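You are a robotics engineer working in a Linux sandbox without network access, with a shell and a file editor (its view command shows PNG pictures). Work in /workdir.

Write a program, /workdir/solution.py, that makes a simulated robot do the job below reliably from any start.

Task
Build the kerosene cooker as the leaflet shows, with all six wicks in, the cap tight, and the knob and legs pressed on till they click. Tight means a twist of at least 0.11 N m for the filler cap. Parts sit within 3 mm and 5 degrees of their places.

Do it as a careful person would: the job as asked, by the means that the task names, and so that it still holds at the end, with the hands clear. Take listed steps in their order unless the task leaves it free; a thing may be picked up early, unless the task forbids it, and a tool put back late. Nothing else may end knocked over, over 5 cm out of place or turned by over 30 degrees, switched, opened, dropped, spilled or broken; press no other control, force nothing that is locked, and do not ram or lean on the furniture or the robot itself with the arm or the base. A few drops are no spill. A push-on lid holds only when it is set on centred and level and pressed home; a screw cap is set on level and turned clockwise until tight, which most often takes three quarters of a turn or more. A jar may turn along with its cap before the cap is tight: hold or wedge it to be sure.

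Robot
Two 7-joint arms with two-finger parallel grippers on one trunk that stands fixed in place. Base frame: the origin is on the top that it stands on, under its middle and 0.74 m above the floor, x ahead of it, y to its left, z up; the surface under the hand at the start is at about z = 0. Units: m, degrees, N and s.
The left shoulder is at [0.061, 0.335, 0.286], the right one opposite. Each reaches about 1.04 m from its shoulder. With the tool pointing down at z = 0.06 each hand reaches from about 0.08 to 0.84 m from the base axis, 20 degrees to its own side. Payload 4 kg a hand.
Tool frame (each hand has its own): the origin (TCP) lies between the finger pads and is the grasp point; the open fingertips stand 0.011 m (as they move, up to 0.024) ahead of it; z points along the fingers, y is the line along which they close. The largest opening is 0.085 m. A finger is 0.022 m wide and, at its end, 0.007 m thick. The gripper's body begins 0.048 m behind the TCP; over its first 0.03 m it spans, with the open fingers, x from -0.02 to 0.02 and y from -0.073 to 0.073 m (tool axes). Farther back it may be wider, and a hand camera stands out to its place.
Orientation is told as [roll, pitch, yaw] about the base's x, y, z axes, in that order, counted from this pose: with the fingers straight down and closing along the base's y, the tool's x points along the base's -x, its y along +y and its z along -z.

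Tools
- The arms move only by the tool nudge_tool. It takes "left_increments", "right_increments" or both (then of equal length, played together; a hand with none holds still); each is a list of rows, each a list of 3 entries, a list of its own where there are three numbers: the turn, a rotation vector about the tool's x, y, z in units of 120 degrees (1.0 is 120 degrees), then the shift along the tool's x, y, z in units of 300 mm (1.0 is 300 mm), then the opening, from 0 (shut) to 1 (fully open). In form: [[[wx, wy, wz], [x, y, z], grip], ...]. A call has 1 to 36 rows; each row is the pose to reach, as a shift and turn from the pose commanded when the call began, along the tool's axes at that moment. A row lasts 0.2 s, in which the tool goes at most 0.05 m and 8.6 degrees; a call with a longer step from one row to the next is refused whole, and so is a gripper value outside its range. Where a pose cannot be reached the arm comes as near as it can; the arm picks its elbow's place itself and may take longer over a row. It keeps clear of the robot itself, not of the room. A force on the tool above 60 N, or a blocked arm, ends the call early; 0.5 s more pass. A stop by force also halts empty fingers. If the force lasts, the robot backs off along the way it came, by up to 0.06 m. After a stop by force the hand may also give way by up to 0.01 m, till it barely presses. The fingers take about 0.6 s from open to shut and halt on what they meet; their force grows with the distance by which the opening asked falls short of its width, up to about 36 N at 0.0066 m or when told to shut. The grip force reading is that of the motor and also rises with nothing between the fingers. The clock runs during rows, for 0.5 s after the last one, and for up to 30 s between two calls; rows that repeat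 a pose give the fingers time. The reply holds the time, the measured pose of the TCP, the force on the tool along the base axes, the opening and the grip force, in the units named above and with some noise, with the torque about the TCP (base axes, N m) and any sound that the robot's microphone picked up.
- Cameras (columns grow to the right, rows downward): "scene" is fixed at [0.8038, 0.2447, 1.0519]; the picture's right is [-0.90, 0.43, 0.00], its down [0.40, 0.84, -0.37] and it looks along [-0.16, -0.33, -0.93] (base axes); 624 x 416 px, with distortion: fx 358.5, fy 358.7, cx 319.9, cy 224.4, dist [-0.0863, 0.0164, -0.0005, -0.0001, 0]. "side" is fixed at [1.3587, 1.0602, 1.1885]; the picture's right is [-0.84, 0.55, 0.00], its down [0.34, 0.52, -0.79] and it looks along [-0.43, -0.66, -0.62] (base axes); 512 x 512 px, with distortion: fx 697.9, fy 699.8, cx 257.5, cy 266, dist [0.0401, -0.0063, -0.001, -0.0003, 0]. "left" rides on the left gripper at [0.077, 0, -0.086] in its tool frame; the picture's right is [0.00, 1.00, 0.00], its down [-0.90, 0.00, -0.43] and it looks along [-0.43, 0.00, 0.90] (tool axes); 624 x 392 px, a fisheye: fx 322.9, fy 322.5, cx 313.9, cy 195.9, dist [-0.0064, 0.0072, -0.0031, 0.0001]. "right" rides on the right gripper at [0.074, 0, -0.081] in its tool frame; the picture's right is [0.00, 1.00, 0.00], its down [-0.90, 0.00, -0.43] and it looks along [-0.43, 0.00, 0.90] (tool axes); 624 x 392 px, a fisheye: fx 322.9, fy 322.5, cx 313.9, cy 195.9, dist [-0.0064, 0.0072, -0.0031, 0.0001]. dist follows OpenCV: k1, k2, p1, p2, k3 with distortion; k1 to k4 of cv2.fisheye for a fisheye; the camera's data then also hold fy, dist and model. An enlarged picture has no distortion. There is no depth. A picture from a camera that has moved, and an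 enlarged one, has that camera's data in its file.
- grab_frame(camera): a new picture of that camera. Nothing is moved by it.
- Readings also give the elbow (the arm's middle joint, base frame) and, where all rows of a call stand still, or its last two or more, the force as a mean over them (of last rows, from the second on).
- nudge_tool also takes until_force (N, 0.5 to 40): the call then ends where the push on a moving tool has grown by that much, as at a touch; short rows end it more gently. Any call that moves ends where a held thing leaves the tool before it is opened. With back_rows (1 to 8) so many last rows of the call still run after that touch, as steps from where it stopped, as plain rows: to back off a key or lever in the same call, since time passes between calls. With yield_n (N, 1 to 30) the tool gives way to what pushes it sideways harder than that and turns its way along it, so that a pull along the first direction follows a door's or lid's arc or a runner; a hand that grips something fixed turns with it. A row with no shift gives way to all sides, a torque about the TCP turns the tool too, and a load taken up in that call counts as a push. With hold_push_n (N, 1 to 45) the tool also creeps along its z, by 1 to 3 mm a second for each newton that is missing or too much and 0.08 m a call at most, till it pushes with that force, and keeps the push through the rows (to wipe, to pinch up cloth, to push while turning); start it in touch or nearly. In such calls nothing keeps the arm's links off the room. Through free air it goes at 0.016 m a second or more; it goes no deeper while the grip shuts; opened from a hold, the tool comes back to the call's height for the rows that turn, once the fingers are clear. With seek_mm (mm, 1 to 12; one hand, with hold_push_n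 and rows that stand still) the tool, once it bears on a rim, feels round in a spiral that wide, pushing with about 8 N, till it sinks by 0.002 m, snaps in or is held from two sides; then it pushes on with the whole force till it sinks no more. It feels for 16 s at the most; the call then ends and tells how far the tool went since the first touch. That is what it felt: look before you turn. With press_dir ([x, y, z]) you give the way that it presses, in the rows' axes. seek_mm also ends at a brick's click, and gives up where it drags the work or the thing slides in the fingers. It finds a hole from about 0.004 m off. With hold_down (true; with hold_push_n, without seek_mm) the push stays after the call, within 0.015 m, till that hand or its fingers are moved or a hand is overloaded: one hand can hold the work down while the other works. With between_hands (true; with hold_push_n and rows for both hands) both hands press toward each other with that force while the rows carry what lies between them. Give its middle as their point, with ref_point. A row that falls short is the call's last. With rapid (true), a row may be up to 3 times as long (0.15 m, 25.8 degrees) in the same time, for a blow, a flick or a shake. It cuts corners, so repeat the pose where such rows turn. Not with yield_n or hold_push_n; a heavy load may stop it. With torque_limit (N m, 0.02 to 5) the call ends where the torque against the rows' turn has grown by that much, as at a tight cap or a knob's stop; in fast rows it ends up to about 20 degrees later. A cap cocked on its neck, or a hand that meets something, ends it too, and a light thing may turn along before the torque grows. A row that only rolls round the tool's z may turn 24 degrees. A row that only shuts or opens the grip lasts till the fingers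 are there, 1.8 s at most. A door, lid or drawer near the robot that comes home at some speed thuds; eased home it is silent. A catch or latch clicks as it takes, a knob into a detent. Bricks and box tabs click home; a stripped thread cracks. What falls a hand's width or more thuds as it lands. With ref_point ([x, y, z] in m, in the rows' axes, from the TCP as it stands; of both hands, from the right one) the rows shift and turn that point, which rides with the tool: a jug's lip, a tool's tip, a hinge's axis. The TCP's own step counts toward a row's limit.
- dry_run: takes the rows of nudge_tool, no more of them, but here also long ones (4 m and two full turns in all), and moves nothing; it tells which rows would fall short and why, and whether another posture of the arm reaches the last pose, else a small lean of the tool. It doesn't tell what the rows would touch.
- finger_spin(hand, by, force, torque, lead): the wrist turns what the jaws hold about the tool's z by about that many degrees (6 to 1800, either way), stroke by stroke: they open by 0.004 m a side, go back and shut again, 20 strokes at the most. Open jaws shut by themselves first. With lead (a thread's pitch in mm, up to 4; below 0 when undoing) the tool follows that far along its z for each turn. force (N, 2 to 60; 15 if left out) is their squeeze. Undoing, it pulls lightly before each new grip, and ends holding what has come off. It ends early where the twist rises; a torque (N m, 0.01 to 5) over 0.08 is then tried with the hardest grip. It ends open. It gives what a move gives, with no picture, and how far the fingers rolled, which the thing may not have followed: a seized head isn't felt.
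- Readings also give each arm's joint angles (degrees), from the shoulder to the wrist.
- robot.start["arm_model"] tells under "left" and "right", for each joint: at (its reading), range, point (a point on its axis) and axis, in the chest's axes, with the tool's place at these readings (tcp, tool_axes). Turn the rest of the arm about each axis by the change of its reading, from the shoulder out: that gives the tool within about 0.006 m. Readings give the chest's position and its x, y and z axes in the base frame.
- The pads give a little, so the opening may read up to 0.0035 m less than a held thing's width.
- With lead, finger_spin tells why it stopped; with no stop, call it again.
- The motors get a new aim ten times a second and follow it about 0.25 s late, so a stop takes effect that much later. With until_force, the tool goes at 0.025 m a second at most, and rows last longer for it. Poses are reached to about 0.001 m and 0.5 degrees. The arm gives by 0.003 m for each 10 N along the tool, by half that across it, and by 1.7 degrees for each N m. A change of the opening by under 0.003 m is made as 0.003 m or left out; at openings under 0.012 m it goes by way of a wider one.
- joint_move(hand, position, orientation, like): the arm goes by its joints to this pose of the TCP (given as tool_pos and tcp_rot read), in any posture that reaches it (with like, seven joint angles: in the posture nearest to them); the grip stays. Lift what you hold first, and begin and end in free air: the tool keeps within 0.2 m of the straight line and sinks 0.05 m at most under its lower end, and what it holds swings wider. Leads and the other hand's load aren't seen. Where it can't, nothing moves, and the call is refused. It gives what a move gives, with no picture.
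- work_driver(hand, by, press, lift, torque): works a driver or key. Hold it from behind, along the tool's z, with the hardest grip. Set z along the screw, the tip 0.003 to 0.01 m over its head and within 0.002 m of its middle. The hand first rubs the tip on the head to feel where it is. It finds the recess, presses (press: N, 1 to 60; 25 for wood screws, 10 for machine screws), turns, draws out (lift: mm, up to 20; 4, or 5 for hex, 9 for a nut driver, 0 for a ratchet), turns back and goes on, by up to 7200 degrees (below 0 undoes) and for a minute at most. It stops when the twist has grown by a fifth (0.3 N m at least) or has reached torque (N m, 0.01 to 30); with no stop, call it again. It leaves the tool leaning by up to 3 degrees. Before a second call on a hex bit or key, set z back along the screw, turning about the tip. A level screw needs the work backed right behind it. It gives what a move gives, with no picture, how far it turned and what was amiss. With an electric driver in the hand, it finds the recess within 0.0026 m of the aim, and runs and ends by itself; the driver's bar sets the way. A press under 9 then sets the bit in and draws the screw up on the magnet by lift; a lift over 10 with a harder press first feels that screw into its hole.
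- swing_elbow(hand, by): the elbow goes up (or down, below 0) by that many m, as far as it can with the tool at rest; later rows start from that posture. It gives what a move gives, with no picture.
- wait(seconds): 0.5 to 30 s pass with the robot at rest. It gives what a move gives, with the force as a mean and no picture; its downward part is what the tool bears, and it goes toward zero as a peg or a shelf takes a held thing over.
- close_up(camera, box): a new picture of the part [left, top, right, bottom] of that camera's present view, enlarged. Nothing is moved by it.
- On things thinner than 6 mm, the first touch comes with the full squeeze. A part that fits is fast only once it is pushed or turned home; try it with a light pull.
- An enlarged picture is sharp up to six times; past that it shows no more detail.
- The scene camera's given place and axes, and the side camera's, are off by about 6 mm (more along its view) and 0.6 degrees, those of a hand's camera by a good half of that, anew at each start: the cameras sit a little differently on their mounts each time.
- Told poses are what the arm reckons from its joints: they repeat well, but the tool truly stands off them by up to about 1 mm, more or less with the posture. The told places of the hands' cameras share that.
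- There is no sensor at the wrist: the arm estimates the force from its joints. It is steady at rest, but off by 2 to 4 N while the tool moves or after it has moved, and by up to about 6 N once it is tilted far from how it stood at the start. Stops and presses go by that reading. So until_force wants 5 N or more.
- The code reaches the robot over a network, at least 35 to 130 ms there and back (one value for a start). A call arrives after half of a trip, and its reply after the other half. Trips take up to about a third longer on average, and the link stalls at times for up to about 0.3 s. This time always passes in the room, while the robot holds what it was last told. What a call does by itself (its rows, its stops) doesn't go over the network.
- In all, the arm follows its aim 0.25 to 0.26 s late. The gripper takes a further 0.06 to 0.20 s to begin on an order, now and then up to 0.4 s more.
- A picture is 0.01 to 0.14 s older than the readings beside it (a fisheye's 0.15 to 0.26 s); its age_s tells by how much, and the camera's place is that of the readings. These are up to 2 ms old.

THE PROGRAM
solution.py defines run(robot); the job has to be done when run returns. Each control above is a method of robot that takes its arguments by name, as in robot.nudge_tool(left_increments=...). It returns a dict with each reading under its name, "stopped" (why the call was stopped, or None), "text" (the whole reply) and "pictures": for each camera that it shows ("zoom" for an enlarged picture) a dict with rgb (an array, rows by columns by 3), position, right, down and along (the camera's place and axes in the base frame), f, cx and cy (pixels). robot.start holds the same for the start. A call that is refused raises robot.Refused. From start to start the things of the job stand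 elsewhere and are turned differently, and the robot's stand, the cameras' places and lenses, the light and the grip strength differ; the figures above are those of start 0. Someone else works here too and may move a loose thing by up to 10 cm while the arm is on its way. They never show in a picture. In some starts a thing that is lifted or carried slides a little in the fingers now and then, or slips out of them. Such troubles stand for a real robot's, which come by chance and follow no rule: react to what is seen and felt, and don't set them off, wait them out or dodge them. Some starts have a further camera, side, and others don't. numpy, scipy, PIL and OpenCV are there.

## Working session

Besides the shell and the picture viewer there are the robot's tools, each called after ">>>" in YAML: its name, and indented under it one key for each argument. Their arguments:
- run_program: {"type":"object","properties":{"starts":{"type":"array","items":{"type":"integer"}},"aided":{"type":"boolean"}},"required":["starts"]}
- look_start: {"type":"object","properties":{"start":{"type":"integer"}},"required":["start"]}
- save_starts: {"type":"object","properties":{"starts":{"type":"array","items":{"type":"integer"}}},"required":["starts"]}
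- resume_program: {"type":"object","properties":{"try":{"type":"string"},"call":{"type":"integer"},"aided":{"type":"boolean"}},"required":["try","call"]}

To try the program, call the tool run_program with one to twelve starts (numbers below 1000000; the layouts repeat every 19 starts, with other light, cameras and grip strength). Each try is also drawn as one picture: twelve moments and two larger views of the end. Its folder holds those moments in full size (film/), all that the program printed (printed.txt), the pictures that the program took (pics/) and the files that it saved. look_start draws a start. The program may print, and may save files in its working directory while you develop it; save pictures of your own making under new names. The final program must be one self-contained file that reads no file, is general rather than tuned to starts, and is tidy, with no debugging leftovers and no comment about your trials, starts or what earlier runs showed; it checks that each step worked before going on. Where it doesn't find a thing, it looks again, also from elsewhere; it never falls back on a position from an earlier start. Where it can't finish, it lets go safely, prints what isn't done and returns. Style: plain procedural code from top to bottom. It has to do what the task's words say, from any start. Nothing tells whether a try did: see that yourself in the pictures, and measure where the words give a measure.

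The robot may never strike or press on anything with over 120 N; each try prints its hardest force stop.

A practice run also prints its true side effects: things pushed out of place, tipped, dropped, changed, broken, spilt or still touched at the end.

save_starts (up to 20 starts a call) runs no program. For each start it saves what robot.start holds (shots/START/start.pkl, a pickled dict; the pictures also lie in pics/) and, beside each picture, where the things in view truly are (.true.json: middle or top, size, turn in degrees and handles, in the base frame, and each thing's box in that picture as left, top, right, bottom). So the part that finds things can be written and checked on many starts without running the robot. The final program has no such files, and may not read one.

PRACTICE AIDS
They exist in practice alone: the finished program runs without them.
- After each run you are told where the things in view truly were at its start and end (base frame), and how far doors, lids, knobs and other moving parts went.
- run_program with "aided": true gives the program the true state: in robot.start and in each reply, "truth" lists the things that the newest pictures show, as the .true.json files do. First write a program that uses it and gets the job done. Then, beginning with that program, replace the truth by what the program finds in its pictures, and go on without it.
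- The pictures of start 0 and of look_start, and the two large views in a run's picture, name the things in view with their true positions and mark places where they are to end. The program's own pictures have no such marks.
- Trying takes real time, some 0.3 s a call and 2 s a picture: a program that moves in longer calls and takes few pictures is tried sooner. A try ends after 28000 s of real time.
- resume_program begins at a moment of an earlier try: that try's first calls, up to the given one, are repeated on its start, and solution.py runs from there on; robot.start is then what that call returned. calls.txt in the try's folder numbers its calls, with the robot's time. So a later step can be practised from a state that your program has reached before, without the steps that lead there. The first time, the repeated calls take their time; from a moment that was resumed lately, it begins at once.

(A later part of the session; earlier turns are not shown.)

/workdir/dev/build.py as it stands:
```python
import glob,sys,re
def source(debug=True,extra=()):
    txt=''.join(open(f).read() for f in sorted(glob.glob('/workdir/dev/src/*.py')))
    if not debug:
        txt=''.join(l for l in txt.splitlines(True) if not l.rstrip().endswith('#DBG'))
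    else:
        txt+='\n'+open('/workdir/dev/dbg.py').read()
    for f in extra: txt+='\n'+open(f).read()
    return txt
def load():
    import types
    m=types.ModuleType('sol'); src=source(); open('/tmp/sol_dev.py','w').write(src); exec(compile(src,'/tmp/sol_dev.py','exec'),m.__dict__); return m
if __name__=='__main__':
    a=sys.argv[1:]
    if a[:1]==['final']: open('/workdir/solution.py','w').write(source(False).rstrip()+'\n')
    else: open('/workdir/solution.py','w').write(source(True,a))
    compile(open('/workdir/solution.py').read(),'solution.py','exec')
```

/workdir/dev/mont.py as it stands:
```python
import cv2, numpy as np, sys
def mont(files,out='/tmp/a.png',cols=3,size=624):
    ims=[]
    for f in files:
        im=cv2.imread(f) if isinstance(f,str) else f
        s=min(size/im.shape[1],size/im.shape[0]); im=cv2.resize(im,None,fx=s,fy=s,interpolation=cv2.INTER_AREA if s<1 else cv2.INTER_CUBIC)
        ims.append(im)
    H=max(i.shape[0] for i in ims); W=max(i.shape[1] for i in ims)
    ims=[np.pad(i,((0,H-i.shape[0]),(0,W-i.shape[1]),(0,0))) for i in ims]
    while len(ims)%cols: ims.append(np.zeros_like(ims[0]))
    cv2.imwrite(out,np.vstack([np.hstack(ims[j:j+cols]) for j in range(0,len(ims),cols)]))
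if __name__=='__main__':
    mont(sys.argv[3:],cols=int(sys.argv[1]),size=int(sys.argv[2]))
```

>>> run_program:
  starts: [53,54,55,56,57,58,59,60,61,62,63,64]

```text
start 53: the program ran to its end; ended at 651 s after 279 calls; force stops 0; side effects: none; picture: runs/026_start53/film.png
truly, at the start (base frame, m): cooker tank middle [0.53, -0.01, 0.044], turned 90.0 degrees; wick middle [0.675, 0.178, 0.029], turned 91.0 degrees; wick middle [0.675, 0.218, 0.029], turned 91.0 degrees; wick middle [0.674, 0.258, 0.029], turned 91.0 degrees; wick middle [0.674, 0.298, 0.029], turned 91.0 degrees; wick middle [0.673, 0.338, 0.029], turned 91.0 degrees; wick middle [0.673, 0.378, 0.029], turned 91.0 degrees; small flame sleeve middle [0.665, -0.435, 0.042], turned 118.0 degrees; wide flame sleeve middle [0.534, -0.218, 0.047], turned -126.0 degrees; heat shield middle [0.543, -0.389, 0.059], turned 94.0 degrees; flame spreader middle [0.713, -0.302, 0.02], turned 170.0 degrees; pan ring middle [0.501, 0.216, 0.023], turned -101.0 degrees; filler cap middle [0.65, -0.164, 0.014], turned 168.0 degrees; wick knob middle [0.5, 0.401, 0.018], turned -131.0 degrees; cooker leg middle [0.443, -0.398, 0.07], turned 94.0 degrees; cooker leg middle [0.438, -0.328, 0.07], turned 94.0 degrees
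truly, at the end (base frame, m): cooker tank middle [0.529, -0.01, 0.044], turned 91.0 degrees; wick middle [0.559, -0.027, 0.087], turned 77.0 degrees; wick middle [0.53, -0.044, 0.087], turned 62.0 degrees; wick middle [0.5, -0.028, 0.087], turned 62.0 degrees; wick middle [0.499, 0.007, 0.087], turned 62.0 degrees; wick middle [0.529, 0.024, 0.087], turned 62.0 degrees; wick middle [0.559, 0.007, 0.087], turned 31.0 degrees; small flame sleeve middle [0.529, -0.01, 0.1], turned 173.0 degrees; wide flame sleeve middle [0.529, -0.009, 0.099], turned -118.0 degrees; heat shield middle [0.529, -0.01, 0.105], turned 162.0 degrees; flame spreader middle [0.529, -0.009, 0.138], turned -177.0 degrees; pan ring middle [0.534, -0.018, 0.177], turned -150.0 degrees; filler cap middle [0.613, -0.009, 0.066], turned 122.0 degrees; wick knob middle [0.486, 0.063, 0.07], turned -125.0 degrees; cooker leg middle [0.572, -0.083, 0.116], turned 65.0 degrees; cooker leg middle [0.444, -0.011, 0.116], turned 169.0 degrees
the cooker is built

start 54: the program ran to its end; ended at 702 s after 298 calls; force stops 0; side effects: none; picture: runs/026_start54/film.png
truly, at the start (base frame, m): cooker tank middle [0.566, -0.022, 0.044], turned -173.0 degrees; wick middle [0.62, 0.178, 0.029], turned 90.0 degrees; wick middle [0.62, 0.218, 0.029], turned 90.0 degrees; wick middle [0.62, 0.258, 0.029], turned 90.0 degrees; wick middle [0.62, 0.298, 0.029], turned 90.0 degrees; wick middle [0.62, 0.338, 0.029], turned 90.0 degrees; wick middle [0.62, 0.378, 0.029], turned 90.0 degrees; small flame sleeve middle [0.626, -0.409, 0.042], turned 94.0 degrees; wide flame sleeve middle [0.59, -0.221, 0.047], turned 4.0 degrees; heat shield middle [0.497, -0.364, 0.059], turned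 -83.0 degrees; flame spreader middle [0.62, -0.311, 0.022], turned 94.0 degrees; pan ring middle [0.47, 0.346, 0.023], turned -148.0 degrees; filler cap middle [0.36, -0.383, 0.014], turned -130.0 degrees; wick knob middle [0.67, 0.383, 0.009], turned -14.0 degrees; cooker leg middle [0.402, -0.398, 0.07], turned 94.0 degrees; cooker leg middle [0.397, -0.328, 0.07], turned 94.0 degrees
truly, at the end (base frame, m): cooker tank middle [0.562, -0.016, 0.044], turned -171.0 degrees; wick middle [0.574, 0.015, 0.087], turned 69.0 degrees; wick middle [0.596, -0.011, 0.087], turned 54.0 degrees; wick middle [0.583, -0.043, 0.087], turned 39.0 degrees; wick middle [0.549, -0.047, 0.087], turned 38.0 degrees; wick middle [0.528, -0.022, 0.087], turned 38.0 degrees; wick middle [0.54, 0.01, 0.087], turned 21.0 degrees; small flame sleeve middle [0.563, -0.016, 0.1], turned 131.0 degrees; wide flame sleeve middle [0.562, -0.017, 0.099], turned 22.0 degrees; heat shield middle [0.562, -0.017, 0.105], turned -16.0 degrees; flame spreader middle [0.562, -0.016, 0.138], turned 146.0 degrees; pan ring middle [0.562, -0.024, 0.177], turned -171.0 degrees; filler cap middle [0.549, 0.067, 0.066], turned -19.0 degrees; wick knob middle [0.495, -0.069, 0.07], turned -62.0 degrees; cooker leg middle [0.628, 0.037, 0.116], turned 118.0 degrees; cooker leg middle [0.575, -0.1, 0.116], turned 43.0 degrees
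the cap has been set down for a new grip
the cooker is built

start 55: the program ran to its end; ended at 815 s after 348 calls; force stops 0; side effects: none; picture: runs/026_start55/film.png
truly, at the start (base frame, m): cooker tank middle [0.494, 0.045, 0.044], turned 88.0 degrees; wick middle [0.611, 0.257, 0.029], turned 87.0 degrees; wick middle [0.613, 0.297, 0.029], turned 87.0 degrees; wick middle [0.615, 0.337, 0.029], turned 87.0 degrees; wick middle [0.617, 0.377, 0.029], turned 87.0 degrees; wick middle [0.619, 0.417, 0.029], turned 87.0 degrees; wick middle [0.621, 0.457, 0.029], turned 87.0 degrees; small flame sleeve middle [0.663, -0.413, 0.025], turned -169.0 degrees; wide flame sleeve middle [0.484, -0.14, 0.047], turned -5.0 degrees; heat shield middle [0.524, -0.311, 0.059], turned 97.0 degrees; flame spreader middle [0.645, -0.209, 0.022], turned -138.0 degrees; pan ring middle [0.461, 0.345, 0.023], turned 87.0 degrees; filler cap middle [0.381, -0.074, 0.009], turned -66.0 degrees; wick knob middle [0.429, 0.47, 0.018], turned 150.0 degrees; cooker leg middle [0.425, -0.325, 0.07], turned 97.0 degrees; cooker leg middle [0.416, -0.256, 0.07], turned 97.0 degrees
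truly, at the end (base frame, m): cooker tank middle [0.494, 0.045, 0.044], turned 88.0 degrees; wick middle [0.525, 0.061, 0.087], turned 85.0 degrees; wick middle [0.496, 0.078, 0.087], turned 71.0 degrees; wick middle [0.465, 0.063, 0.087], turned 70.0 degrees; wick middle [0.465, 0.029, 0.087], turned 70.0 degrees; wick middle [0.494, 0.011, 0.087], turned 85.0 degrees; wick middle [0.524, 0.026, 0.087], turned 85.0 degrees; small flame sleeve middle [0.494, 0.044, 0.1], turned 36.0 degrees; wide flame sleeve middle [0.495, 0.045, 0.099], turned 25.0 degrees; heat shield middle [0.496, 0.045, 0.105], turned 158.0 degrees; flame spreader middle [0.494, 0.045, 0.138], turned -124.0 degrees; pan ring middle [0.486, 0.046, 0.177], turned 88.0 degrees; filler cap middle [0.578, 0.042, 0.066], turned -136.0 degrees; wick knob middle [0.455, 0.12, 0.07], turned 147.0 degrees; cooker leg middle [0.54, 0.117, 0.116], turned 80.0 degrees; cooker leg middle [0.409, 0.048, 0.116], turned 154.0 degrees
the cap has been set down for a new grip
the cap has been set down for a new grip
the small sleeve has been set down for a new grip
the cooker is built

start 56: the program ran to its end; ended at 682 s after 277 calls; force stops 0; side effects: none; picture: runs/026_start56/film.png
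truly, at the start (base frame, m): cooker tank middle [0.556, 0.046, 0.044], turned -12.0 degrees; wick middle [0.667, 0.244, 0.029], turned 89.0 degrees; wick middle [0.668, 0.284, 0.029], turned 89.0 degrees; wick middle [0.669, 0.323, 0.029], turned 89.0 degrees; wick middle [0.67, 0.363, 0.029], turned 89.0 degrees; wick middle [0.671, 0.403, 0.029], turned 89.0 degrees; wick middle [0.672, 0.443, 0.029], turned 89.0 degrees; small flame sleeve middle [0.668, -0.426, 0.024], turned 179.0 degrees; wide flame sleeve middle [0.54, -0.161, 0.047], turned 88.0 degrees; heat shield middle [0.53, -0.309, 0.059], turned 88.0 degrees; flame spreader middle [0.675, -0.225, 0.022], turned -153.0 degrees; pan ring middle [0.495, 0.343, 0.023], turned -88.0 degrees; filler cap middle [0.7, -0.12, 0.018], turned -117.0 degrees; wick knob middle [0.639, 0.323, 0.018], turned 102.0 degrees; cooker leg middle [0.43, -0.308, 0.07], turned 88.0 degrees; cooker leg middle [0.432, -0.238, 0.07], turned 88.0 degrees
truly, at the end (base frame, m): cooker tank middle [0.554, 0.044, 0.044], turned -12.0 degrees; wick middle [0.564, 0.012, 0.087], turned 46.0 degrees; wick middle [0.587, 0.037, 0.087], turned 46.0 degrees; wick middle [0.577, 0.069, 0.087], turned 47.0 degrees; wick middle [0.544, 0.076, 0.087], turned 32.0 degrees; wick middle [0.521, 0.052, 0.087], turned 31.0 degrees; wick middle [0.53, 0.019, 0.087], turned 16.0 degrees; small flame sleeve middle [0.555, 0.045, 0.1], turned -131.0 degrees; wide flame sleeve middle [0.554, 0.044, 0.099], turned 117.0 degrees; heat shield middle [0.555, 0.044, 0.105], turned 141.0 degrees; flame spreader middle [0.555, 0.044, 0.138], turned -112.0 degrees; pan ring middle [0.561, 0.038, 0.177], turned -132.0 degrees; filler cap middle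 [0.536, -0.038, 0.066], turned -133.0 degrees; wick knob middle [0.635, 0.07, 0.07], turned 88.0 degrees; cooker leg middle [0.617, -0.013, 0.116], turned 45.0 degrees; cooker leg middle [0.572, 0.127, 0.116], turned 90.0 degrees
the cooker is built

start 57: the program ran to its end; ended at 697 s after 301 calls; force stops 0; side effects: none; picture: runs/026_start57/film.png
truly, at the start (base frame, m): cooker tank middle [0.609, -0.059, 0.044], turned -110.0 degrees; wick middle [0.664, 0.151, 0.029], turned 86.0 degrees; wick middle [0.667, 0.191, 0.029], turned 86.0 degrees; wick middle [0.67, 0.231, 0.029], turned 86.0 degrees; wick middle [0.673, 0.271, 0.029], turned 86.0 degrees; wick middle [0.676, 0.311, 0.029], turned 86.0 degrees; wick middle [0.678, 0.351, 0.029], turned 86.0 degrees; small flame sleeve middle [0.668, -0.494, 0.042], turned 123.0 degrees; wide flame sleeve middle [0.556, -0.289, 0.047], turned 89.0 degrees; heat shield middle [0.548, -0.475, 0.059], turned 78.0 degrees; flame spreader middle [0.672, -0.368, 0.022], turned 89.0 degrees; pan ring middle [0.487, 0.218, 0.023], turned 174.0 degrees; filler cap middle [0.673, -0.254, 0.018], turned -152.0 degrees; wick knob middle [0.593, 0.34, 0.018], turned -119.0 degrees; cooker leg middle [0.448, -0.438, 0.07], turned 89.0 degrees; cooker leg middle [0.449, -0.368, 0.07], turned 89.0 degrees
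truly, at the end (base frame, m): cooker tank middle [0.606, -0.062, 0.044], turned -109.0 degrees; wick middle [0.584, -0.036, 0.087], turned 67.0 degrees; wick middle [0.617, -0.03, 0.087], turned 68.0 degrees; wick middle [0.639, -0.055, 0.087], turned 53.0 degrees; wick middle [0.628, -0.087, 0.087], turned 38.0 degrees; wick middle [0.595, -0.094, 0.087], turned 67.0 degrees; wick middle [0.574, -0.068, 0.087], turned 65.0 degrees; small flame sleeve middle [0.607, -0.061, 0.1], turned 139.0 degrees; wide flame sleeve middle [0.606, -0.061, 0.099], turned 123.0 degrees; heat shield middle [0.606, -0.062, 0.105], turned 153.0 degrees; flame spreader middle [0.606, -0.061, 0.138], turned 145.0 degrees; pan ring middle [0.6, -0.067, 0.177], turned 131.0 degrees; filler cap middle [0.527, -0.035, 0.066], turned -128.0 degrees; wick knob middle [0.623, -0.145, 0.07], turned -179.0 degrees; cooker leg middle [0.589, 0.022, 0.116], turned 175.0 degrees; cooker leg middle [0.687, -0.089, 0.116], turned 70.0 degrees
the spreader slipped out of the fingers
the spreader is not where it was
the cooker is built

start 58: the program ran to its end; ended at 701 s after 282 calls; force stops 0; side effects: none; picture: runs/026_start58/film.png
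truly, at the start (base frame, m): cooker tank middle [0.54, 0.027, 0.044], turned 139.0 degrees; wick middle [0.458, 0.263, 0.029], turned 144.0 degrees; wick middle [0.426, 0.286, 0.029], turned 144.0 degrees; wick middle [0.393, 0.31, 0.029], turned 144.0 degrees; wick middle [0.361, 0.333, 0.029], turned 144.0 degrees; wick middle [0.328, 0.356, 0.029], turned 144.0 degrees; wick middle [0.296, 0.38, 0.029], turned 144.0 degrees; small flame sleeve middle [0.865, -0.166, 0.042], turned 29.0 degrees; wide flame sleeve middle [0.625, -0.159, 0.047], turned 112.0 degrees; heat shield middle [0.8, -0.294, 0.059], turned 123.0 degrees; flame spreader middle [0.819, -0.088, 0.02], turned 8.0 degrees; pan ring middle [0.303, 0.185, 0.023], turned 144.0 degrees; filler cap middle [0.684, -0.047, 0.018], turned 51.0 degrees; wick knob middle [0.119, 0.182, 0.018], turned -124.0 degrees; cooker leg middle [0.68, -0.338, 0.07], turned 135.0 degrees; cooker leg middle [0.631, -0.289, 0.07], turned 135.0 degrees
truly, at the end (base frame, m): cooker tank middle [0.534, 0.028, 0.044], turned 141.0 degrees; wick middle [0.539, 0.063, 0.087], turned 104.0 degrees; wick middle [0.507, 0.05, 0.087], turned 164.0 degrees; wick middle [0.503, 0.016, 0.087], turned 165.0 degrees; wick middle [0.529, -0.005, 0.087], turned 105.0 degrees; wick middle [0.56, 0.007, 0.087], turned 90.0 degrees; wick middle [0.566, 0.041, 0.087], turned 90.0 degrees; small flame sleeve middle [0.535, 0.029, 0.1], turned 79.0 degrees; wide flame sleeve middle [0.534, 0.028, 0.099], turned 127.0 degrees; heat shield middle [0.533, 0.029, 0.105], turned -170.0 degrees; flame spreader middle [0.534, 0.029, 0.138], turned 61.0 degrees; pan ring middle [0.528, 0.022, 0.177], turned 141.0 degrees; filler cap middle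 [0.587, 0.094, 0.066], turned 68.0 degrees; wick knob middle [0.45, 0.042, 0.07], turned 180.0 degrees; cooker leg middle [0.504, 0.108, 0.116], turned 141.0 degrees; cooker leg middle [0.48, -0.038, 0.116], turned -159.0 degrees
the cooker is built

start 59: the program ran to its end; ended at 709 s after 297 calls; force stops 0; side effects: none; picture: runs/026_start59/film.png
truly, at the start (base frame, m): cooker tank middle [0.506, -0.003, 0.044], turned 93.0 degrees; wick middle [0.663, 0.175, 0.029], turned 91.0 degrees; wick middle [0.662, 0.215, 0.029], turned 91.0 degrees; wick middle [0.661, 0.255, 0.029], turned 91.0 degrees; wick middle [0.66, 0.295, 0.029], turned 91.0 degrees; wick middle [0.659, 0.335, 0.029], turned 91.0 degrees; wick middle [0.658, 0.375, 0.029], turned 91.0 degrees; small flame sleeve middle [0.699, -0.454, 0.038], turned -45.0 degrees; wide flame sleeve middle [0.557, -0.189, 0.047], turned 83.0 degrees; heat shield middle [0.534, -0.397, 0.059], turned -89.0 degrees; flame spreader middle [0.65, -0.359, 0.022], turned 64.0 degrees; pan ring middle [0.507, 0.251, 0.023], turned 91.0 degrees; filler cap middle [0.399, -0.262, 0.014], turned -132.0 degrees; wick knob middle [0.474, 0.435, 0.011], turned 0.0 degrees; cooker leg middle [0.438, -0.377, 0.07], turned 89.0 degrees; cooker leg middle [0.439, -0.307, 0.07], turned 89.0 degrees
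truly, at the end (base frame, m): cooker tank middle [0.505, 0.001, 0.044], turned 94.0 degrees; wick middle [0.534, 0.02, 0.087], turned 65.0 degrees; wick middle [0.503, 0.034, 0.087], turned 51.0 degrees; wick middle [0.475, 0.016, 0.087], turned 35.0 degrees; wick middle [0.477, -0.019, 0.087], turned 51.0 degrees; wick middle [0.508, -0.033, 0.087], turned 51.0 degrees; wick middle [0.536, -0.014, 0.087], turned 51.0 degrees; small flame sleeve middle [0.505, 0.0, 0.1], turned 10.0 degrees; wide flame sleeve middle [0.505, 0.001, 0.099], turned 91.0 degrees; heat shield middle [0.506, 0.0, 0.105], turned -12.0 degrees; flame spreader middle [0.505, 0.001, 0.138], turned 81.0 degrees; pan ring middle [0.497, 0.0, 0.177], turned 95.0 degrees; filler cap middle [0.589, 0.007, 0.066], turned -101.0 degrees; wick knob middle [0.457, 0.071, 0.07], turned 61.0 degrees; cooker leg middle [0.542, 0.077, 0.116], turned 140.0 degrees; cooker leg middle [0.42, -0.006, 0.116], turned 152.0 degrees
the knob has been set down for a new grip
the cooker is built

start 60: the program ran to its end; ended at 634 s after 279 calls; force stops 0; side effects: none; picture: runs/026_start60/film.png
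truly, at the start (base frame, m): cooker tank middle [0.528, -0.078, 0.044], turned 92.0 degrees; wick middle [0.695, 0.144, 0.029], turned 87.0 degrees; wick middle [0.697, 0.184, 0.029], turned 87.0 degrees; wick middle [0.699, 0.224, 0.029], turned 87.0 degrees; wick middle [0.701, 0.264, 0.029], turned 87.0 degrees; wick middle [0.703, 0.304, 0.029], turned 87.0 degrees; wick middle [0.705, 0.344, 0.029], turned 87.0 degrees; small flame sleeve middle [0.66, -0.417, 0.042], turned 12.0 degrees; wide flame sleeve middle [0.552, -0.268, 0.047], turned 90.0 degrees; heat shield middle [0.546, -0.416, 0.059], turned 90.0 degrees; flame spreader middle [0.701, -0.332, 0.022], turned -77.0 degrees; pan ring middle [0.565, 0.197, 0.023], turned 113.0 degrees; filler cap middle [0.7, -0.263, 0.018], turned -111.0 degrees; wick knob middle [0.669, 0.368, 0.018], turned -150.0 degrees; cooker leg middle [0.446, -0.419, 0.07], turned 90.0 degrees; cooker leg middle [0.446, -0.349, 0.07], turned 90.0 degrees
truly, at the end (base frame, m): cooker tank middle [0.528, -0.078, 0.044], turned 92.0 degrees; wick middle [0.558, -0.094, 0.087], turned 74.0 degrees; wick middle [0.528, -0.113, 0.087], turned 74.0 degrees; wick middle [0.499, -0.096, 0.087], turned 96.0 degrees; wick middle [0.498, -0.062, 0.087], turned 74.0 degrees; wick middle [0.526, -0.044, 0.087], turned 74.0 degrees; wick middle [0.556, -0.06, 0.087], turned 75.0 degrees; small flame sleeve middle [0.528, -0.078, 0.1], turned 26.0 degrees; wide flame sleeve middle [0.528, -0.078, 0.099], turned 101.0 degrees; heat shield middle [0.527, -0.078, 0.105], turned 152.0 degrees; flame spreader middle [0.528, -0.078, 0.138], turned -36.0 degrees; pan ring middle [0.518, -0.079, 0.177], turned 92.0 degrees; filler cap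 middle [0.611, -0.076, 0.066], turned -64.0 degrees; wick knob middle [0.483, -0.006, 0.07], turned 140.0 degrees; cooker leg middle [0.572, -0.151, 0.116], turned 63.0 degrees; cooker leg middle [0.443, -0.081, 0.116], turned 152.0 degrees
the cooker is built

start 61: the program ran to its end; ended at 745 s after 311 calls; force stops 0; side effects: none; picture: runs/026_start61/film.png
truly, at the start (base frame, m): cooker tank middle [0.521, -0.001, 0.044], turned -88.0 degrees; wick middle [0.66, 0.193, 0.029], turned 95.0 degrees; wick middle [0.657, 0.233, 0.029], turned 95.0 degrees; wick middle [0.654, 0.273, 0.029], turned 95.0 degrees; wick middle [0.651, 0.313, 0.029], turned 95.0 degrees; wick middle [0.648, 0.353, 0.029], turned 95.0 degrees; wick middle [0.644, 0.393, 0.029], turned 95.0 degrees; small flame sleeve middle [0.593, -0.454, 0.039], turned -111.0 degrees; wide flame sleeve middle [0.572, -0.189, 0.047], turned 160.0 degrees; heat shield middle [0.477, -0.422, 0.059], turned -173.0 degrees; flame spreader middle [0.641, -0.3, 0.022], turned 8.0 degrees; pan ring middle [0.477, 0.399, 0.023], turned -46.0 degrees; filler cap middle [0.669, -0.218, 0.014], turned 155.0 degrees; wick knob middle [0.642, 0.161, 0.018], turned 17.0 degrees; cooker leg middle [0.392, -0.37, 0.07], turned 90.0 degrees; cooker leg middle [0.392, -0.3, 0.07], turned 90.0 degrees
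truly, at the end (base frame, m): cooker tank middle [0.515, 0.0, 0.044], turned -90.0 degrees; wick middle [0.486, -0.018, 0.087], turned 65.0 degrees; wick middle [0.515, -0.035, 0.087], turned 65.0 degrees; wick middle [0.544, -0.017, 0.087], turned 88.0 degrees; wick middle [0.545, 0.016, 0.087], turned 65.0 degrees; wick middle [0.515, 0.034, 0.087], turned 65.0 degrees; wick middle [0.485, 0.016, 0.087], turned 41.0 degrees; small flame sleeve middle [0.515, -0.001, 0.1], turned -18.0 degrees; wide flame sleeve middle [0.515, 0.0, 0.099], turned 163.0 degrees; heat shield middle [0.514, -0.001, 0.105], turned -81.0 degrees; flame spreader middle [0.515, 0.0, 0.138], turned 43.0 degrees; pan ring middle [0.524, -0.001, 0.177], turned -90.0 degrees; filler cap middle [0.431, -0.001, 0.066], turned -121.0 degrees; wick knob middle [0.558, -0.074, 0.07], turned 25.0 degrees; cooker leg middle [0.473, -0.074, 0.116], turned 45.0 degrees; cooker leg middle [0.6, 0.0, 0.116], turned 150.0 degrees
the cap has been set down for a new grip
the wick 6 slipped out of the fingers
the wick 6 is not where it was
the cooker is built

start 62: the program ran to its end; ended at 757 s after 326 calls; force stops 0; side effects: none; picture: runs/026_start62/film.png
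truly, at the start (base frame, m): cooker tank middle [0.528, -0.06, 0.044], turned 92.0 degrees; wick middle [0.67, 0.161, 0.029], turned 92.0 degrees; wick middle [0.669, 0.201, 0.029], turned 92.0 degrees; wick middle [0.668, 0.241, 0.029], turned 92.0 degrees; wick middle [0.667, 0.281, 0.029], turned 92.0 degrees; wick middle [0.665, 0.321, 0.029], turned 92.0 degrees; wick middle [0.664, 0.361, 0.029], turned 92.0 degrees; small flame sleeve middle [0.456, -0.217, 0.042], turned 108.0 degrees; wide flame sleeve middle [0.547, -0.274, 0.047], turned 88.0 degrees; heat shield middle [0.572, -0.473, 0.059], turned 107.0 degrees; flame spreader middle [0.717, -0.344, 0.019], turned -3.0 degrees; pan ring middle [0.503, 0.202, 0.023], turned 14.0 degrees; filler cap middle [0.692, -0.259, 0.018], turned 124.0 degrees; wick knob middle [0.457, 0.368, 0.018], turned 135.0 degrees; cooker leg middle [0.436, -0.42, 0.07], turned 88.0 degrees; cooker leg middle [0.438, -0.351, 0.07], turned 88.0 degrees
truly, at the end (base frame, m): cooker tank middle [0.526, -0.059, 0.044], turned 92.0 degrees; wick middle [0.556, -0.076, 0.087], turned 79.0 degrees; wick middle [0.527, -0.093, 0.087], turned 79.0 degrees; wick middle [0.498, -0.077, 0.087], turned 63.0 degrees; wick middle [0.497, -0.044, 0.087], turned 79.0 degrees; wick middle [0.525, -0.026, 0.087], turned 33.0 degrees; wick middle [0.556, -0.042, 0.087], turned 47.0 degrees; small flame sleeve middle [0.527, -0.06, 0.1], turned 82.0 degrees; wide flame sleeve middle [0.527, -0.06, 0.099], turned 99.0 degrees; heat shield middle [0.527, -0.06, 0.105], turned -176.0 degrees; flame spreader middle [0.527, -0.059, 0.138], turned 1.0 degrees; pan ring middle [0.531, -0.051, 0.177], turned -28.0 degrees; filler cap middle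 [0.61, -0.056, 0.066], turned 138.0 degrees; wick knob middle [0.481, 0.012, 0.07], turned 64.0 degrees; cooker leg middle [0.572, -0.131, 0.116], turned 61.0 degrees; cooker leg middle [0.441, -0.063, 0.116], turned 151.0 degrees
the wick 1 slipped out of the fingers
the wick 1 is not where it was
the leg 1 slipped out of the fingers
the leg 1 is not where it was
the cooker is built

start 63: the program ran to its end; ended at 687 s after 297 calls; force stops 0; side effects: none; picture: runs/026_start63/film.png
truly, at the start (base frame, m): cooker tank middle [0.512, 0.012, 0.044], turned 92.0 degrees; wick middle [0.625, 0.18, 0.029], turned 90.0 degrees; wick middle [0.625, 0.22, 0.029], turned 90.0 degrees; wick middle [0.625, 0.26, 0.029], turned 90.0 degrees; wick middle [0.625, 0.3, 0.029], turned 90.0 degrees; wick middle [0.625, 0.34, 0.029], turned 90.0 degrees; wick middle [0.625, 0.38, 0.029], turned 90.0 degrees; small flame sleeve middle [0.666, -0.388, 0.042], turned 107.0 degrees; wide flame sleeve middle [0.479, -0.193, 0.047], turned -9.0 degrees; heat shield middle [0.504, -0.364, 0.059], turned 91.0 degrees; flame spreader middle [0.64, -0.297, 0.022], turned 77.0 degrees; pan ring middle [0.413, 0.363, 0.023], turned -79.0 degrees; filler cap middle [0.604, -0.41, 0.018], turned 70.0 degrees; wick knob middle [0.537, 0.444, 0.012], turned 4.0 degrees; cooker leg middle [0.404, -0.369, 0.07], turned 91.0 degrees; cooker leg middle [0.402, -0.299, 0.07], turned 91.0 degrees
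truly, at the end (base frame, m): cooker tank middle [0.511, 0.016, 0.044], turned 93.0 degrees; wick middle [0.541, 0.0, 0.087], turned 78.0 degrees; wick middle [0.512, -0.018, 0.087], turned 78.0 degrees; wick middle [0.483, -0.002, 0.087], turned 78.0 degrees; wick middle [0.48, 0.031, 0.087], turned 77.0 degrees; wick middle [0.509, 0.051, 0.087], turned 78.0 degrees; wick middle [0.539, 0.034, 0.087], turned 77.0 degrees; small flame sleeve middle [0.51, 0.017, 0.1], turned 154.0 degrees; wide flame sleeve middle [0.511, 0.016, 0.099], turned -20.0 degrees; heat shield middle [0.511, 0.016, 0.105], turned 162.0 degrees; flame spreader middle [0.511, 0.016, 0.138], turned 105.0 degrees; pan ring middle [0.516, 0.008, 0.177], turned -147.0 degrees; filler cap middle [0.595, 0.02, 0.066], turned 92.0 degrees; wick knob middle [0.465, 0.088, 0.07], turned -67.0 degrees; cooker leg middle [0.557, -0.055, 0.116], turned 64.0 degrees; cooker leg middle [0.426, 0.012, 0.116], turned 169.0 degrees
the knob has been set down for a new grip
the cooker is built

start 64: the program ran to its end; ended at 658 s after 282 calls; force stops 0; side effects: none; picture: runs/026_start64/film.png
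truly, at the start (base frame, m): cooker tank middle [0.53, -0.06, 0.044], turned 90.0 degrees; wick middle [0.711, 0.146, 0.029], turned 92.0 degrees; wick middle [0.709, 0.186, 0.029], turned 92.0 degrees; wick middle [0.708, 0.226, 0.029], turned 92.0 degrees; wick middle [0.706, 0.266, 0.029], turned 92.0 degrees; wick middle [0.705, 0.306, 0.029], turned 92.0 degrees; wick middle [0.703, 0.346, 0.029], turned 92.0 degrees; small flame sleeve middle [0.695, -0.504, 0.037], turned 59.0 degrees; wide flame sleeve middle [0.567, -0.233, 0.047], turned -92.0 degrees; heat shield middle [0.514, -0.39, 0.059], turned -168.0 degrees; flame spreader middle [0.658, -0.346, 0.022], turned -98.0 degrees; pan ring middle [0.588, 0.175, 0.023], turned -101.0 degrees; filler cap middle [0.686, -0.235, 0.018], turned -149.0 degrees; wick knob middle [0.635, 0.35, 0.018], turned -168.0 degrees; cooker leg middle [0.425, -0.423, 0.07], turned 90.0 degrees; cooker leg middle [0.425, -0.353, 0.07], turned 90.0 degrees
truly, at the end (base frame, m): cooker tank middle [0.529, -0.06, 0.044], turned 91.0 degrees; wick middle [0.559, -0.076, 0.087], turned 78.0 degrees; wick middle [0.529, -0.094, 0.087], turned 78.0 degrees; wick middle [0.5, -0.077, 0.087], turned 78.0 degrees; wick middle [0.5, -0.043, 0.087], turned 78.0 degrees; wick middle [0.529, -0.026, 0.087], turned 78.0 degrees; wick middle [0.558, -0.043, 0.087], turned 78.0 degrees; small flame sleeve middle [0.529, -0.061, 0.1], turned 112.0 degrees; wide flame sleeve middle [0.529, -0.06, 0.099], turned -90.0 degrees; heat shield middle [0.529, -0.059, 0.105], turned -104.0 degrees; flame spreader middle [0.529, -0.059, 0.138], turned -49.0 degrees; pan ring middle [0.534, -0.067, 0.177], turned -149.0 degrees; filler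 cap middle [0.613, -0.059, 0.066], turned -144.0 degrees; wick knob middle [0.486, 0.013, 0.07], turned -177.0 degrees; cooker leg middle [0.572, -0.133, 0.116], turned 61.0 degrees; cooker leg middle [0.444, -0.061, 0.116], turned 166.0 degrees
the cooker is built
```

```bash
cd /workdir; ls runs/026_start53 runs/026_start53/film; head -c 600 runs/026_start53/calls.txt; grep -i "spin" runs/026_start53/calls.txt | cut -c1-400; grep -ic "click\|snap" runs/026_*/calls.txt
```

```text
runs/026_start53:
calls.txt
film
film.png
pics
printed.txt
solution.py

runs/026_start53/film:
00_0s.png
01_28s.png
02_68s.png
03_103s.png
04_124s.png
05_157s.png
06_244s.png
07_309s.png
08_363s.png
09_456s.png
10_535s.png
11_651s.png
1 5.8 s nudge_tool
2 11.2 s nudge_tool
3 13.3 s nudge_tool
4 13.4 s close_up
5 18.9 s nudge_tool
6 18.9 s close_up
7 23.5 s nudge_tool
8 23.5 s close_up
9 27.7 s nudge_tool
10 27.7 s close_up
11 30.4 s swing_elbow
12 33.7 s nudge_tool
13 33.8 s close_up
14 37.8 s nudge_tool
15 37.8 s close_up
16 40.2 s nudge_tool
17 40.2 s close_up
18 67.6 s nudge_tool
19 72.0 s nudge_tool
20 72.0 s close_up
21 75.5 s nudge_tool
22 75.5 s close_up
23 79.7 s nudge_tool
24 79.7 s close_up
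25 83.2 s nudge_tool
26 83.3 s close_up
27 86.4 s swing_elbow
28 89.3 s nudge_tool
29 89.3 s close_up
30 92.2 s nudge_tool
3164 231.9 s finger_spin
65 243.5 s finger_spin
runs/026_start53/calls.txt:0
runs/026_start54/calls.txt:0
runs/026_start55/calls.txt:0
runs/026_start56/calls.txt:0
runs/026_start57/calls.txt:0
runs/026_start58/calls.txt:0
runs/026_start59/calls.txt:0
runs/026_start60/calls.txt:0
runs/026_start61/calls.txt:0
runs/026_start62/calls.txt:0
runs/026_start63/calls.txt:0
runs/026_start64/calls.txt:0
```

View /workdir/runs/026_start62/film.png

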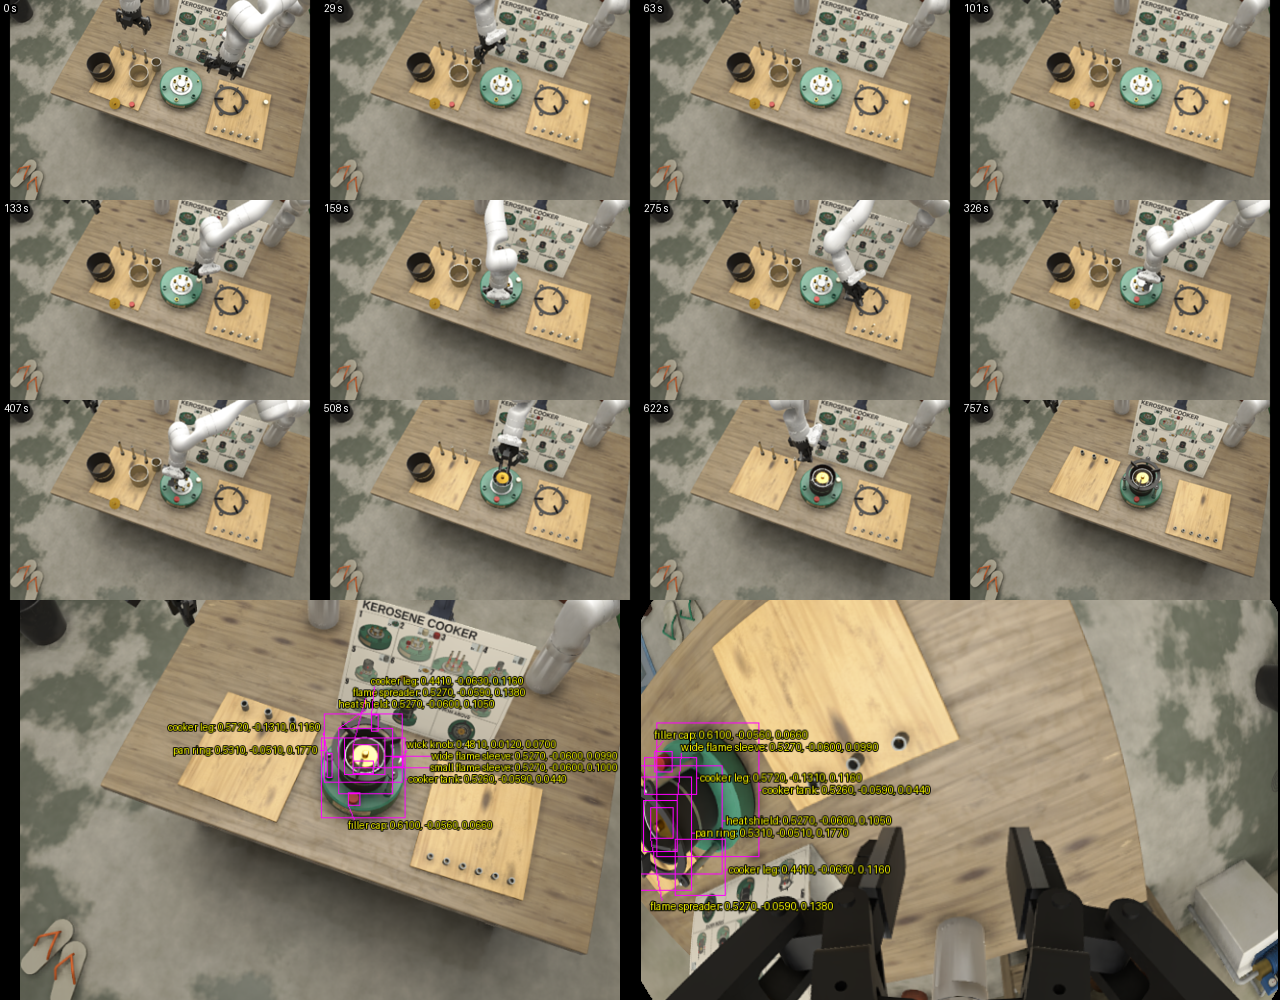

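```bash
cd /workdir; grep -h "FAILED" runs/025_*/notes.txt | cut -c1-160; echo; grep -n "spreader" runs/025_start23/notes.txt | cut -c1-190 | head -50; cat dev/vw.py; cat dev/show.py
```

```text
[238 t739 r1669 v74] FAILED wick 3 there is no way to grip the wick 3
[639 t1819 r4169 v197] FAILED ring the ring is nowhere to be seen
[125 t344 r745 v38] FAILED cap there is no way to grip the cap
[269 t844 r1953 v89] FAILED wick 5 there is no way to grip the wick 5
[608 t2243 r4859 v229] FAILED small sleeve the small sleeve is nowhere to be seen
[960 t2758 r6019 v333] FAILED wide sleeve the wide sleeve could not be fitted
[1123 t3011 r6635 v350] FAILED shield there is no way to grip the shield
[1127 t3023 r6666 v352] FAILED leg 1 there is no way to grip the leg 1
[1249 t3267 r7141 v372] FAILED leg 2 the leg 2 could not be fitted
[428 t1223 r2528 v132] FAILED spreader the spreader could not be fitted
[493 t1398 r2892 v154] FAILED leg 1 there is no way to grip the leg 1
[278 t849 r1867 v93] FAILED small sleeve the small sleeve is nowhere to be seen
[232 t958 r2063 v70] FAILED wick 1 the wick 1 could not be fitted
[613 t1927 r4303 v190] FAILED ring the ring is nowhere to be seen

17:[30 t81 r189 v11] spreader 0.714 [641.9 -300.4 9.0] tilt 0.0 hd 11 yaw 0.0
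182:[311 t866 r1849 v90] take spreader right lean 0 True cost 0.514
183:[313 t869 r1856 v91] look spreader 0.841 [641.6 -299.8 8.9] tilt 0.1 hd 152 yaw -168.6 [-0.2  0.7 -0.1]
185:[317 t876 r1868 v91] DROP spreader 8 18 [544.6 -160.4 106.2] tilt 0.6 hd -65 yaw -144.4
186:[320 t883 r1878 v91] print: the spreader slipped out of the fingers
187:[320 t883 r1878 v91] dropped spreader [507.4 -106.9 191.4] tilt 0.7 hd -36 yaw -135.0
188:[320 t883 r1878 v91] print: the spreader is not where it was
189:[320 t883 r1878 v91] again: the spreader is not where it was
190:[324 t888 r1894 v93] find spreader 0.553 [556.3 -134.6 23.9] tilt 145.8 hd 60 yaw -121.0
191:[328 t898 r1916 v95] examine spreader 0.464 0.569 [560.9 -125.3 11.5] tilt 35.7 hd -119 yaw 56.8
196:[334 t907 r1942 v99] take spreader right lean -15 True cost 2.241
197:[337 t918 r1961 v100] second look spreader 0.544 0.444 [560.2 -126.5 10.8] tilt 34.8 hd -119 yaw 55.7
198:[337 t918 r1962 v100] print: the spreader is not where it was
199:[337 t918 r1962 v100] again: the spreader is not where it was
200:[341 t927 r1981 v102] find spreader 0.534 [555.9 -134.0 24.0] tilt 145.8 hd 61 yaw -119.5
201:[346 t942 r2010 v104] examine spreader 0.445 0.544 [560.4 -125.9 11.8] tilt 35.8 hd -119 yaw 60.7
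202:[346 t942 r2011 v104] take spreader right lean -15 True cost 2.635
203:[348 t950 r2024 v105] look spreader 0.566 [560.7 -126.0 11.2] tilt 35.7 hd -120 yaw -137.2 [ 0.3 -0.1 -0.6]
206:[351 t956 r2033 v105] take spreader right lean 0 True cost 2.759
207:[353 t962 r2046 v106] second look spreader 0.519 0.428 [559.9 -125.8 10.5] tilt 34.8 hd -126 yaw 35.8
208:[353 t962 r2046 v106] print: the spreader is not where it was
209:[353 t962 r2046 v106] again: the spreader is not where it was
210:[357 t971 r2066 v108] find spreader 0.518 [554.1 -132.8 23.8] tilt 146.1 hd 53 yaw -118.8
211:[362 t986 r2094 v110] examine spreader 0.451 0.569 [559.9 -125.8 11.7] tilt 35.7 hd -126 yaw 59.6
212:[362 t986 r2095 v110] take spreader left lean 52 True cost 3.038
213:[365 t1003 r2121 v111] second look spreader 0.496 0.339 [560.1 -125.6 11.8] tilt 35.7 hd -127 yaw 51.2
214:[365 t1003 r2121 v111] print: the spreader is not where it was
215:[365 t1003 r2121 v111] again: the spreader is not where it was
216:[370 t1018 r2149 v113] find spreader 0.518 [555.9 -133.3 23.7] tilt 145.9 hd 53 yaw -141.4
217:[375 t1030 r2172 v115] examine spreader 0.44 0.552 [560.1 -124.9 11.3] tilt 35.6 hd -126 yaw 59.6
218:[375 t1030 r2173 v115] take spreader left lean -52 True cost 3.26
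219:[378 t1045 r2197 v116] second look spreader 0.424 0.329 [560.3 -125.4 11.2] tilt 35.4 hd -126 yaw 46.8
220:[378 t1045 r2197 v116] print: the spreader is not where it was
221:[378 t1045 r2197 v116] again: the spreader is not where it was
222:[383 t1061 r2224 v118] find spreader 0.526 [554.8 -132.9 23.9] tilt 145.9 hd 54 yaw -119.9
223:[387 t1070 r2247 v120] examine spreader 0.426 0.551 [559.9 -125.1 11.4] tilt 35.7 hd -126 yaw 56.6
224:[387 t1070 r2248 v120] take spreader right lean -28 True cost 4.975
225:[389 t1080 r2262 v121] look spreader 0.551 [560.1 -125.7 11.0] tilt 35.4 hd -127 yaw -144.3 [ 0.2 -0.6 -0.3]
228:[392 t1086 r2271 v121] take spreader right lean -15 True cost 5.12
229:[394 t1093 r2283 v122] look spreader 0.566 [559.5 -125.6 10.8] tilt 35.2 hd -126 yaw 53.3 [-0.6  0.1 -0.2]
231:[399 t1102 r2296 v122] print: the spreader is not where it was
232:[399 t1102 r2296 v122] again: the spreader is not where it was
233:[404 t1113 r2349 v124] find spreader 0.49 [551.1 -117.8 24.2] tilt 145.8 hd 29 yaw -150.2
234:[408 t1148 r2398 v126] examine spreader 0.396 0.547 [559.4 -113.3 11.4] tilt 35.7 hd -152 yaw 42.7
235:[408 t1148 r2399 v126] take spreader left lean -40 True cost 4.435
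236:[412 t1166 r2429 v127] second look spreader 0.405 0.33 [559.2 -113.4 10.9] tilt 35.4 hd -151 yaw 30.9
237:[412 t1166 r2429 v127] print: the spreader is not where it was
238:[412 t1166 r2429 v127] again: the spreader is not where it was
239:[418 t1188 r2464 v129] find spreader 0.538 [551.8 -117.3 24.1] tilt 145.6 hd 28 yaw -150.9
240:[423 t1200 r2490 v131] examine spreader 0.399 0.535 [559.6 -112.8 11.1] tilt 35.5 hd -151 yaw 29.3
import build,sys; globals().update(build.load().__dict__)
from mont import mont
# vw.py COLS SIZE RUN:v ... raw views
ims=[]; cache={}
for a in sys.argv[3:]:
    r,i=a.split(':'); i=int(i)
    with open('/workdir/runs/025_start%s/views.pkl'%r if len(r)<3 else '/workdir/runs/%s/views.pkl'%r,'rb') as f:
        for _ in range(i+1): d=_pk.load(f)
    im=np.ascontiguousarray(d['rgb'][...,::-1]); cv2.putText(im,a,(5,25),0,.9,(0,0,255),2); ims.append(im)
mont(ims,cols=int(sys.argv[1]),size=int(sys.argv[2]))
import build,sys; globals().update(build.load().__dict__)
from mont import mont
# show.py RUN COLS SIZE v1 v2 ... : overlays the state noted at the NEXT view (suffix r = raw)
V=load_views('/workdir/runs/'+sys.argv[1]); ims=[]
for a in sys.argv[4:]:
    i=int(a.rstrip('rn')); v=V[i]; n=V[min(i+1,len(V)-1)] if a.endswith('n') else v
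    S.mount_error=v.mount_error; S.held={}
    items=[] if a.endswith('r') else [kT for k,kT in n.things.items() if k not in [h['name'] for h in v.held.values()]]+[(h['kind'],v.tool@n.held.get(k,h)['pose']) for k,h in v.held.items() if k==v.camera]
    im=overlay(v,items); cv2.putText(im,a,(5,20),0,.7,(0,0,255),2); ims.append(im)
mont(ims,cols=int(sys.argv[2]),size=int(sys.argv[3]))
```

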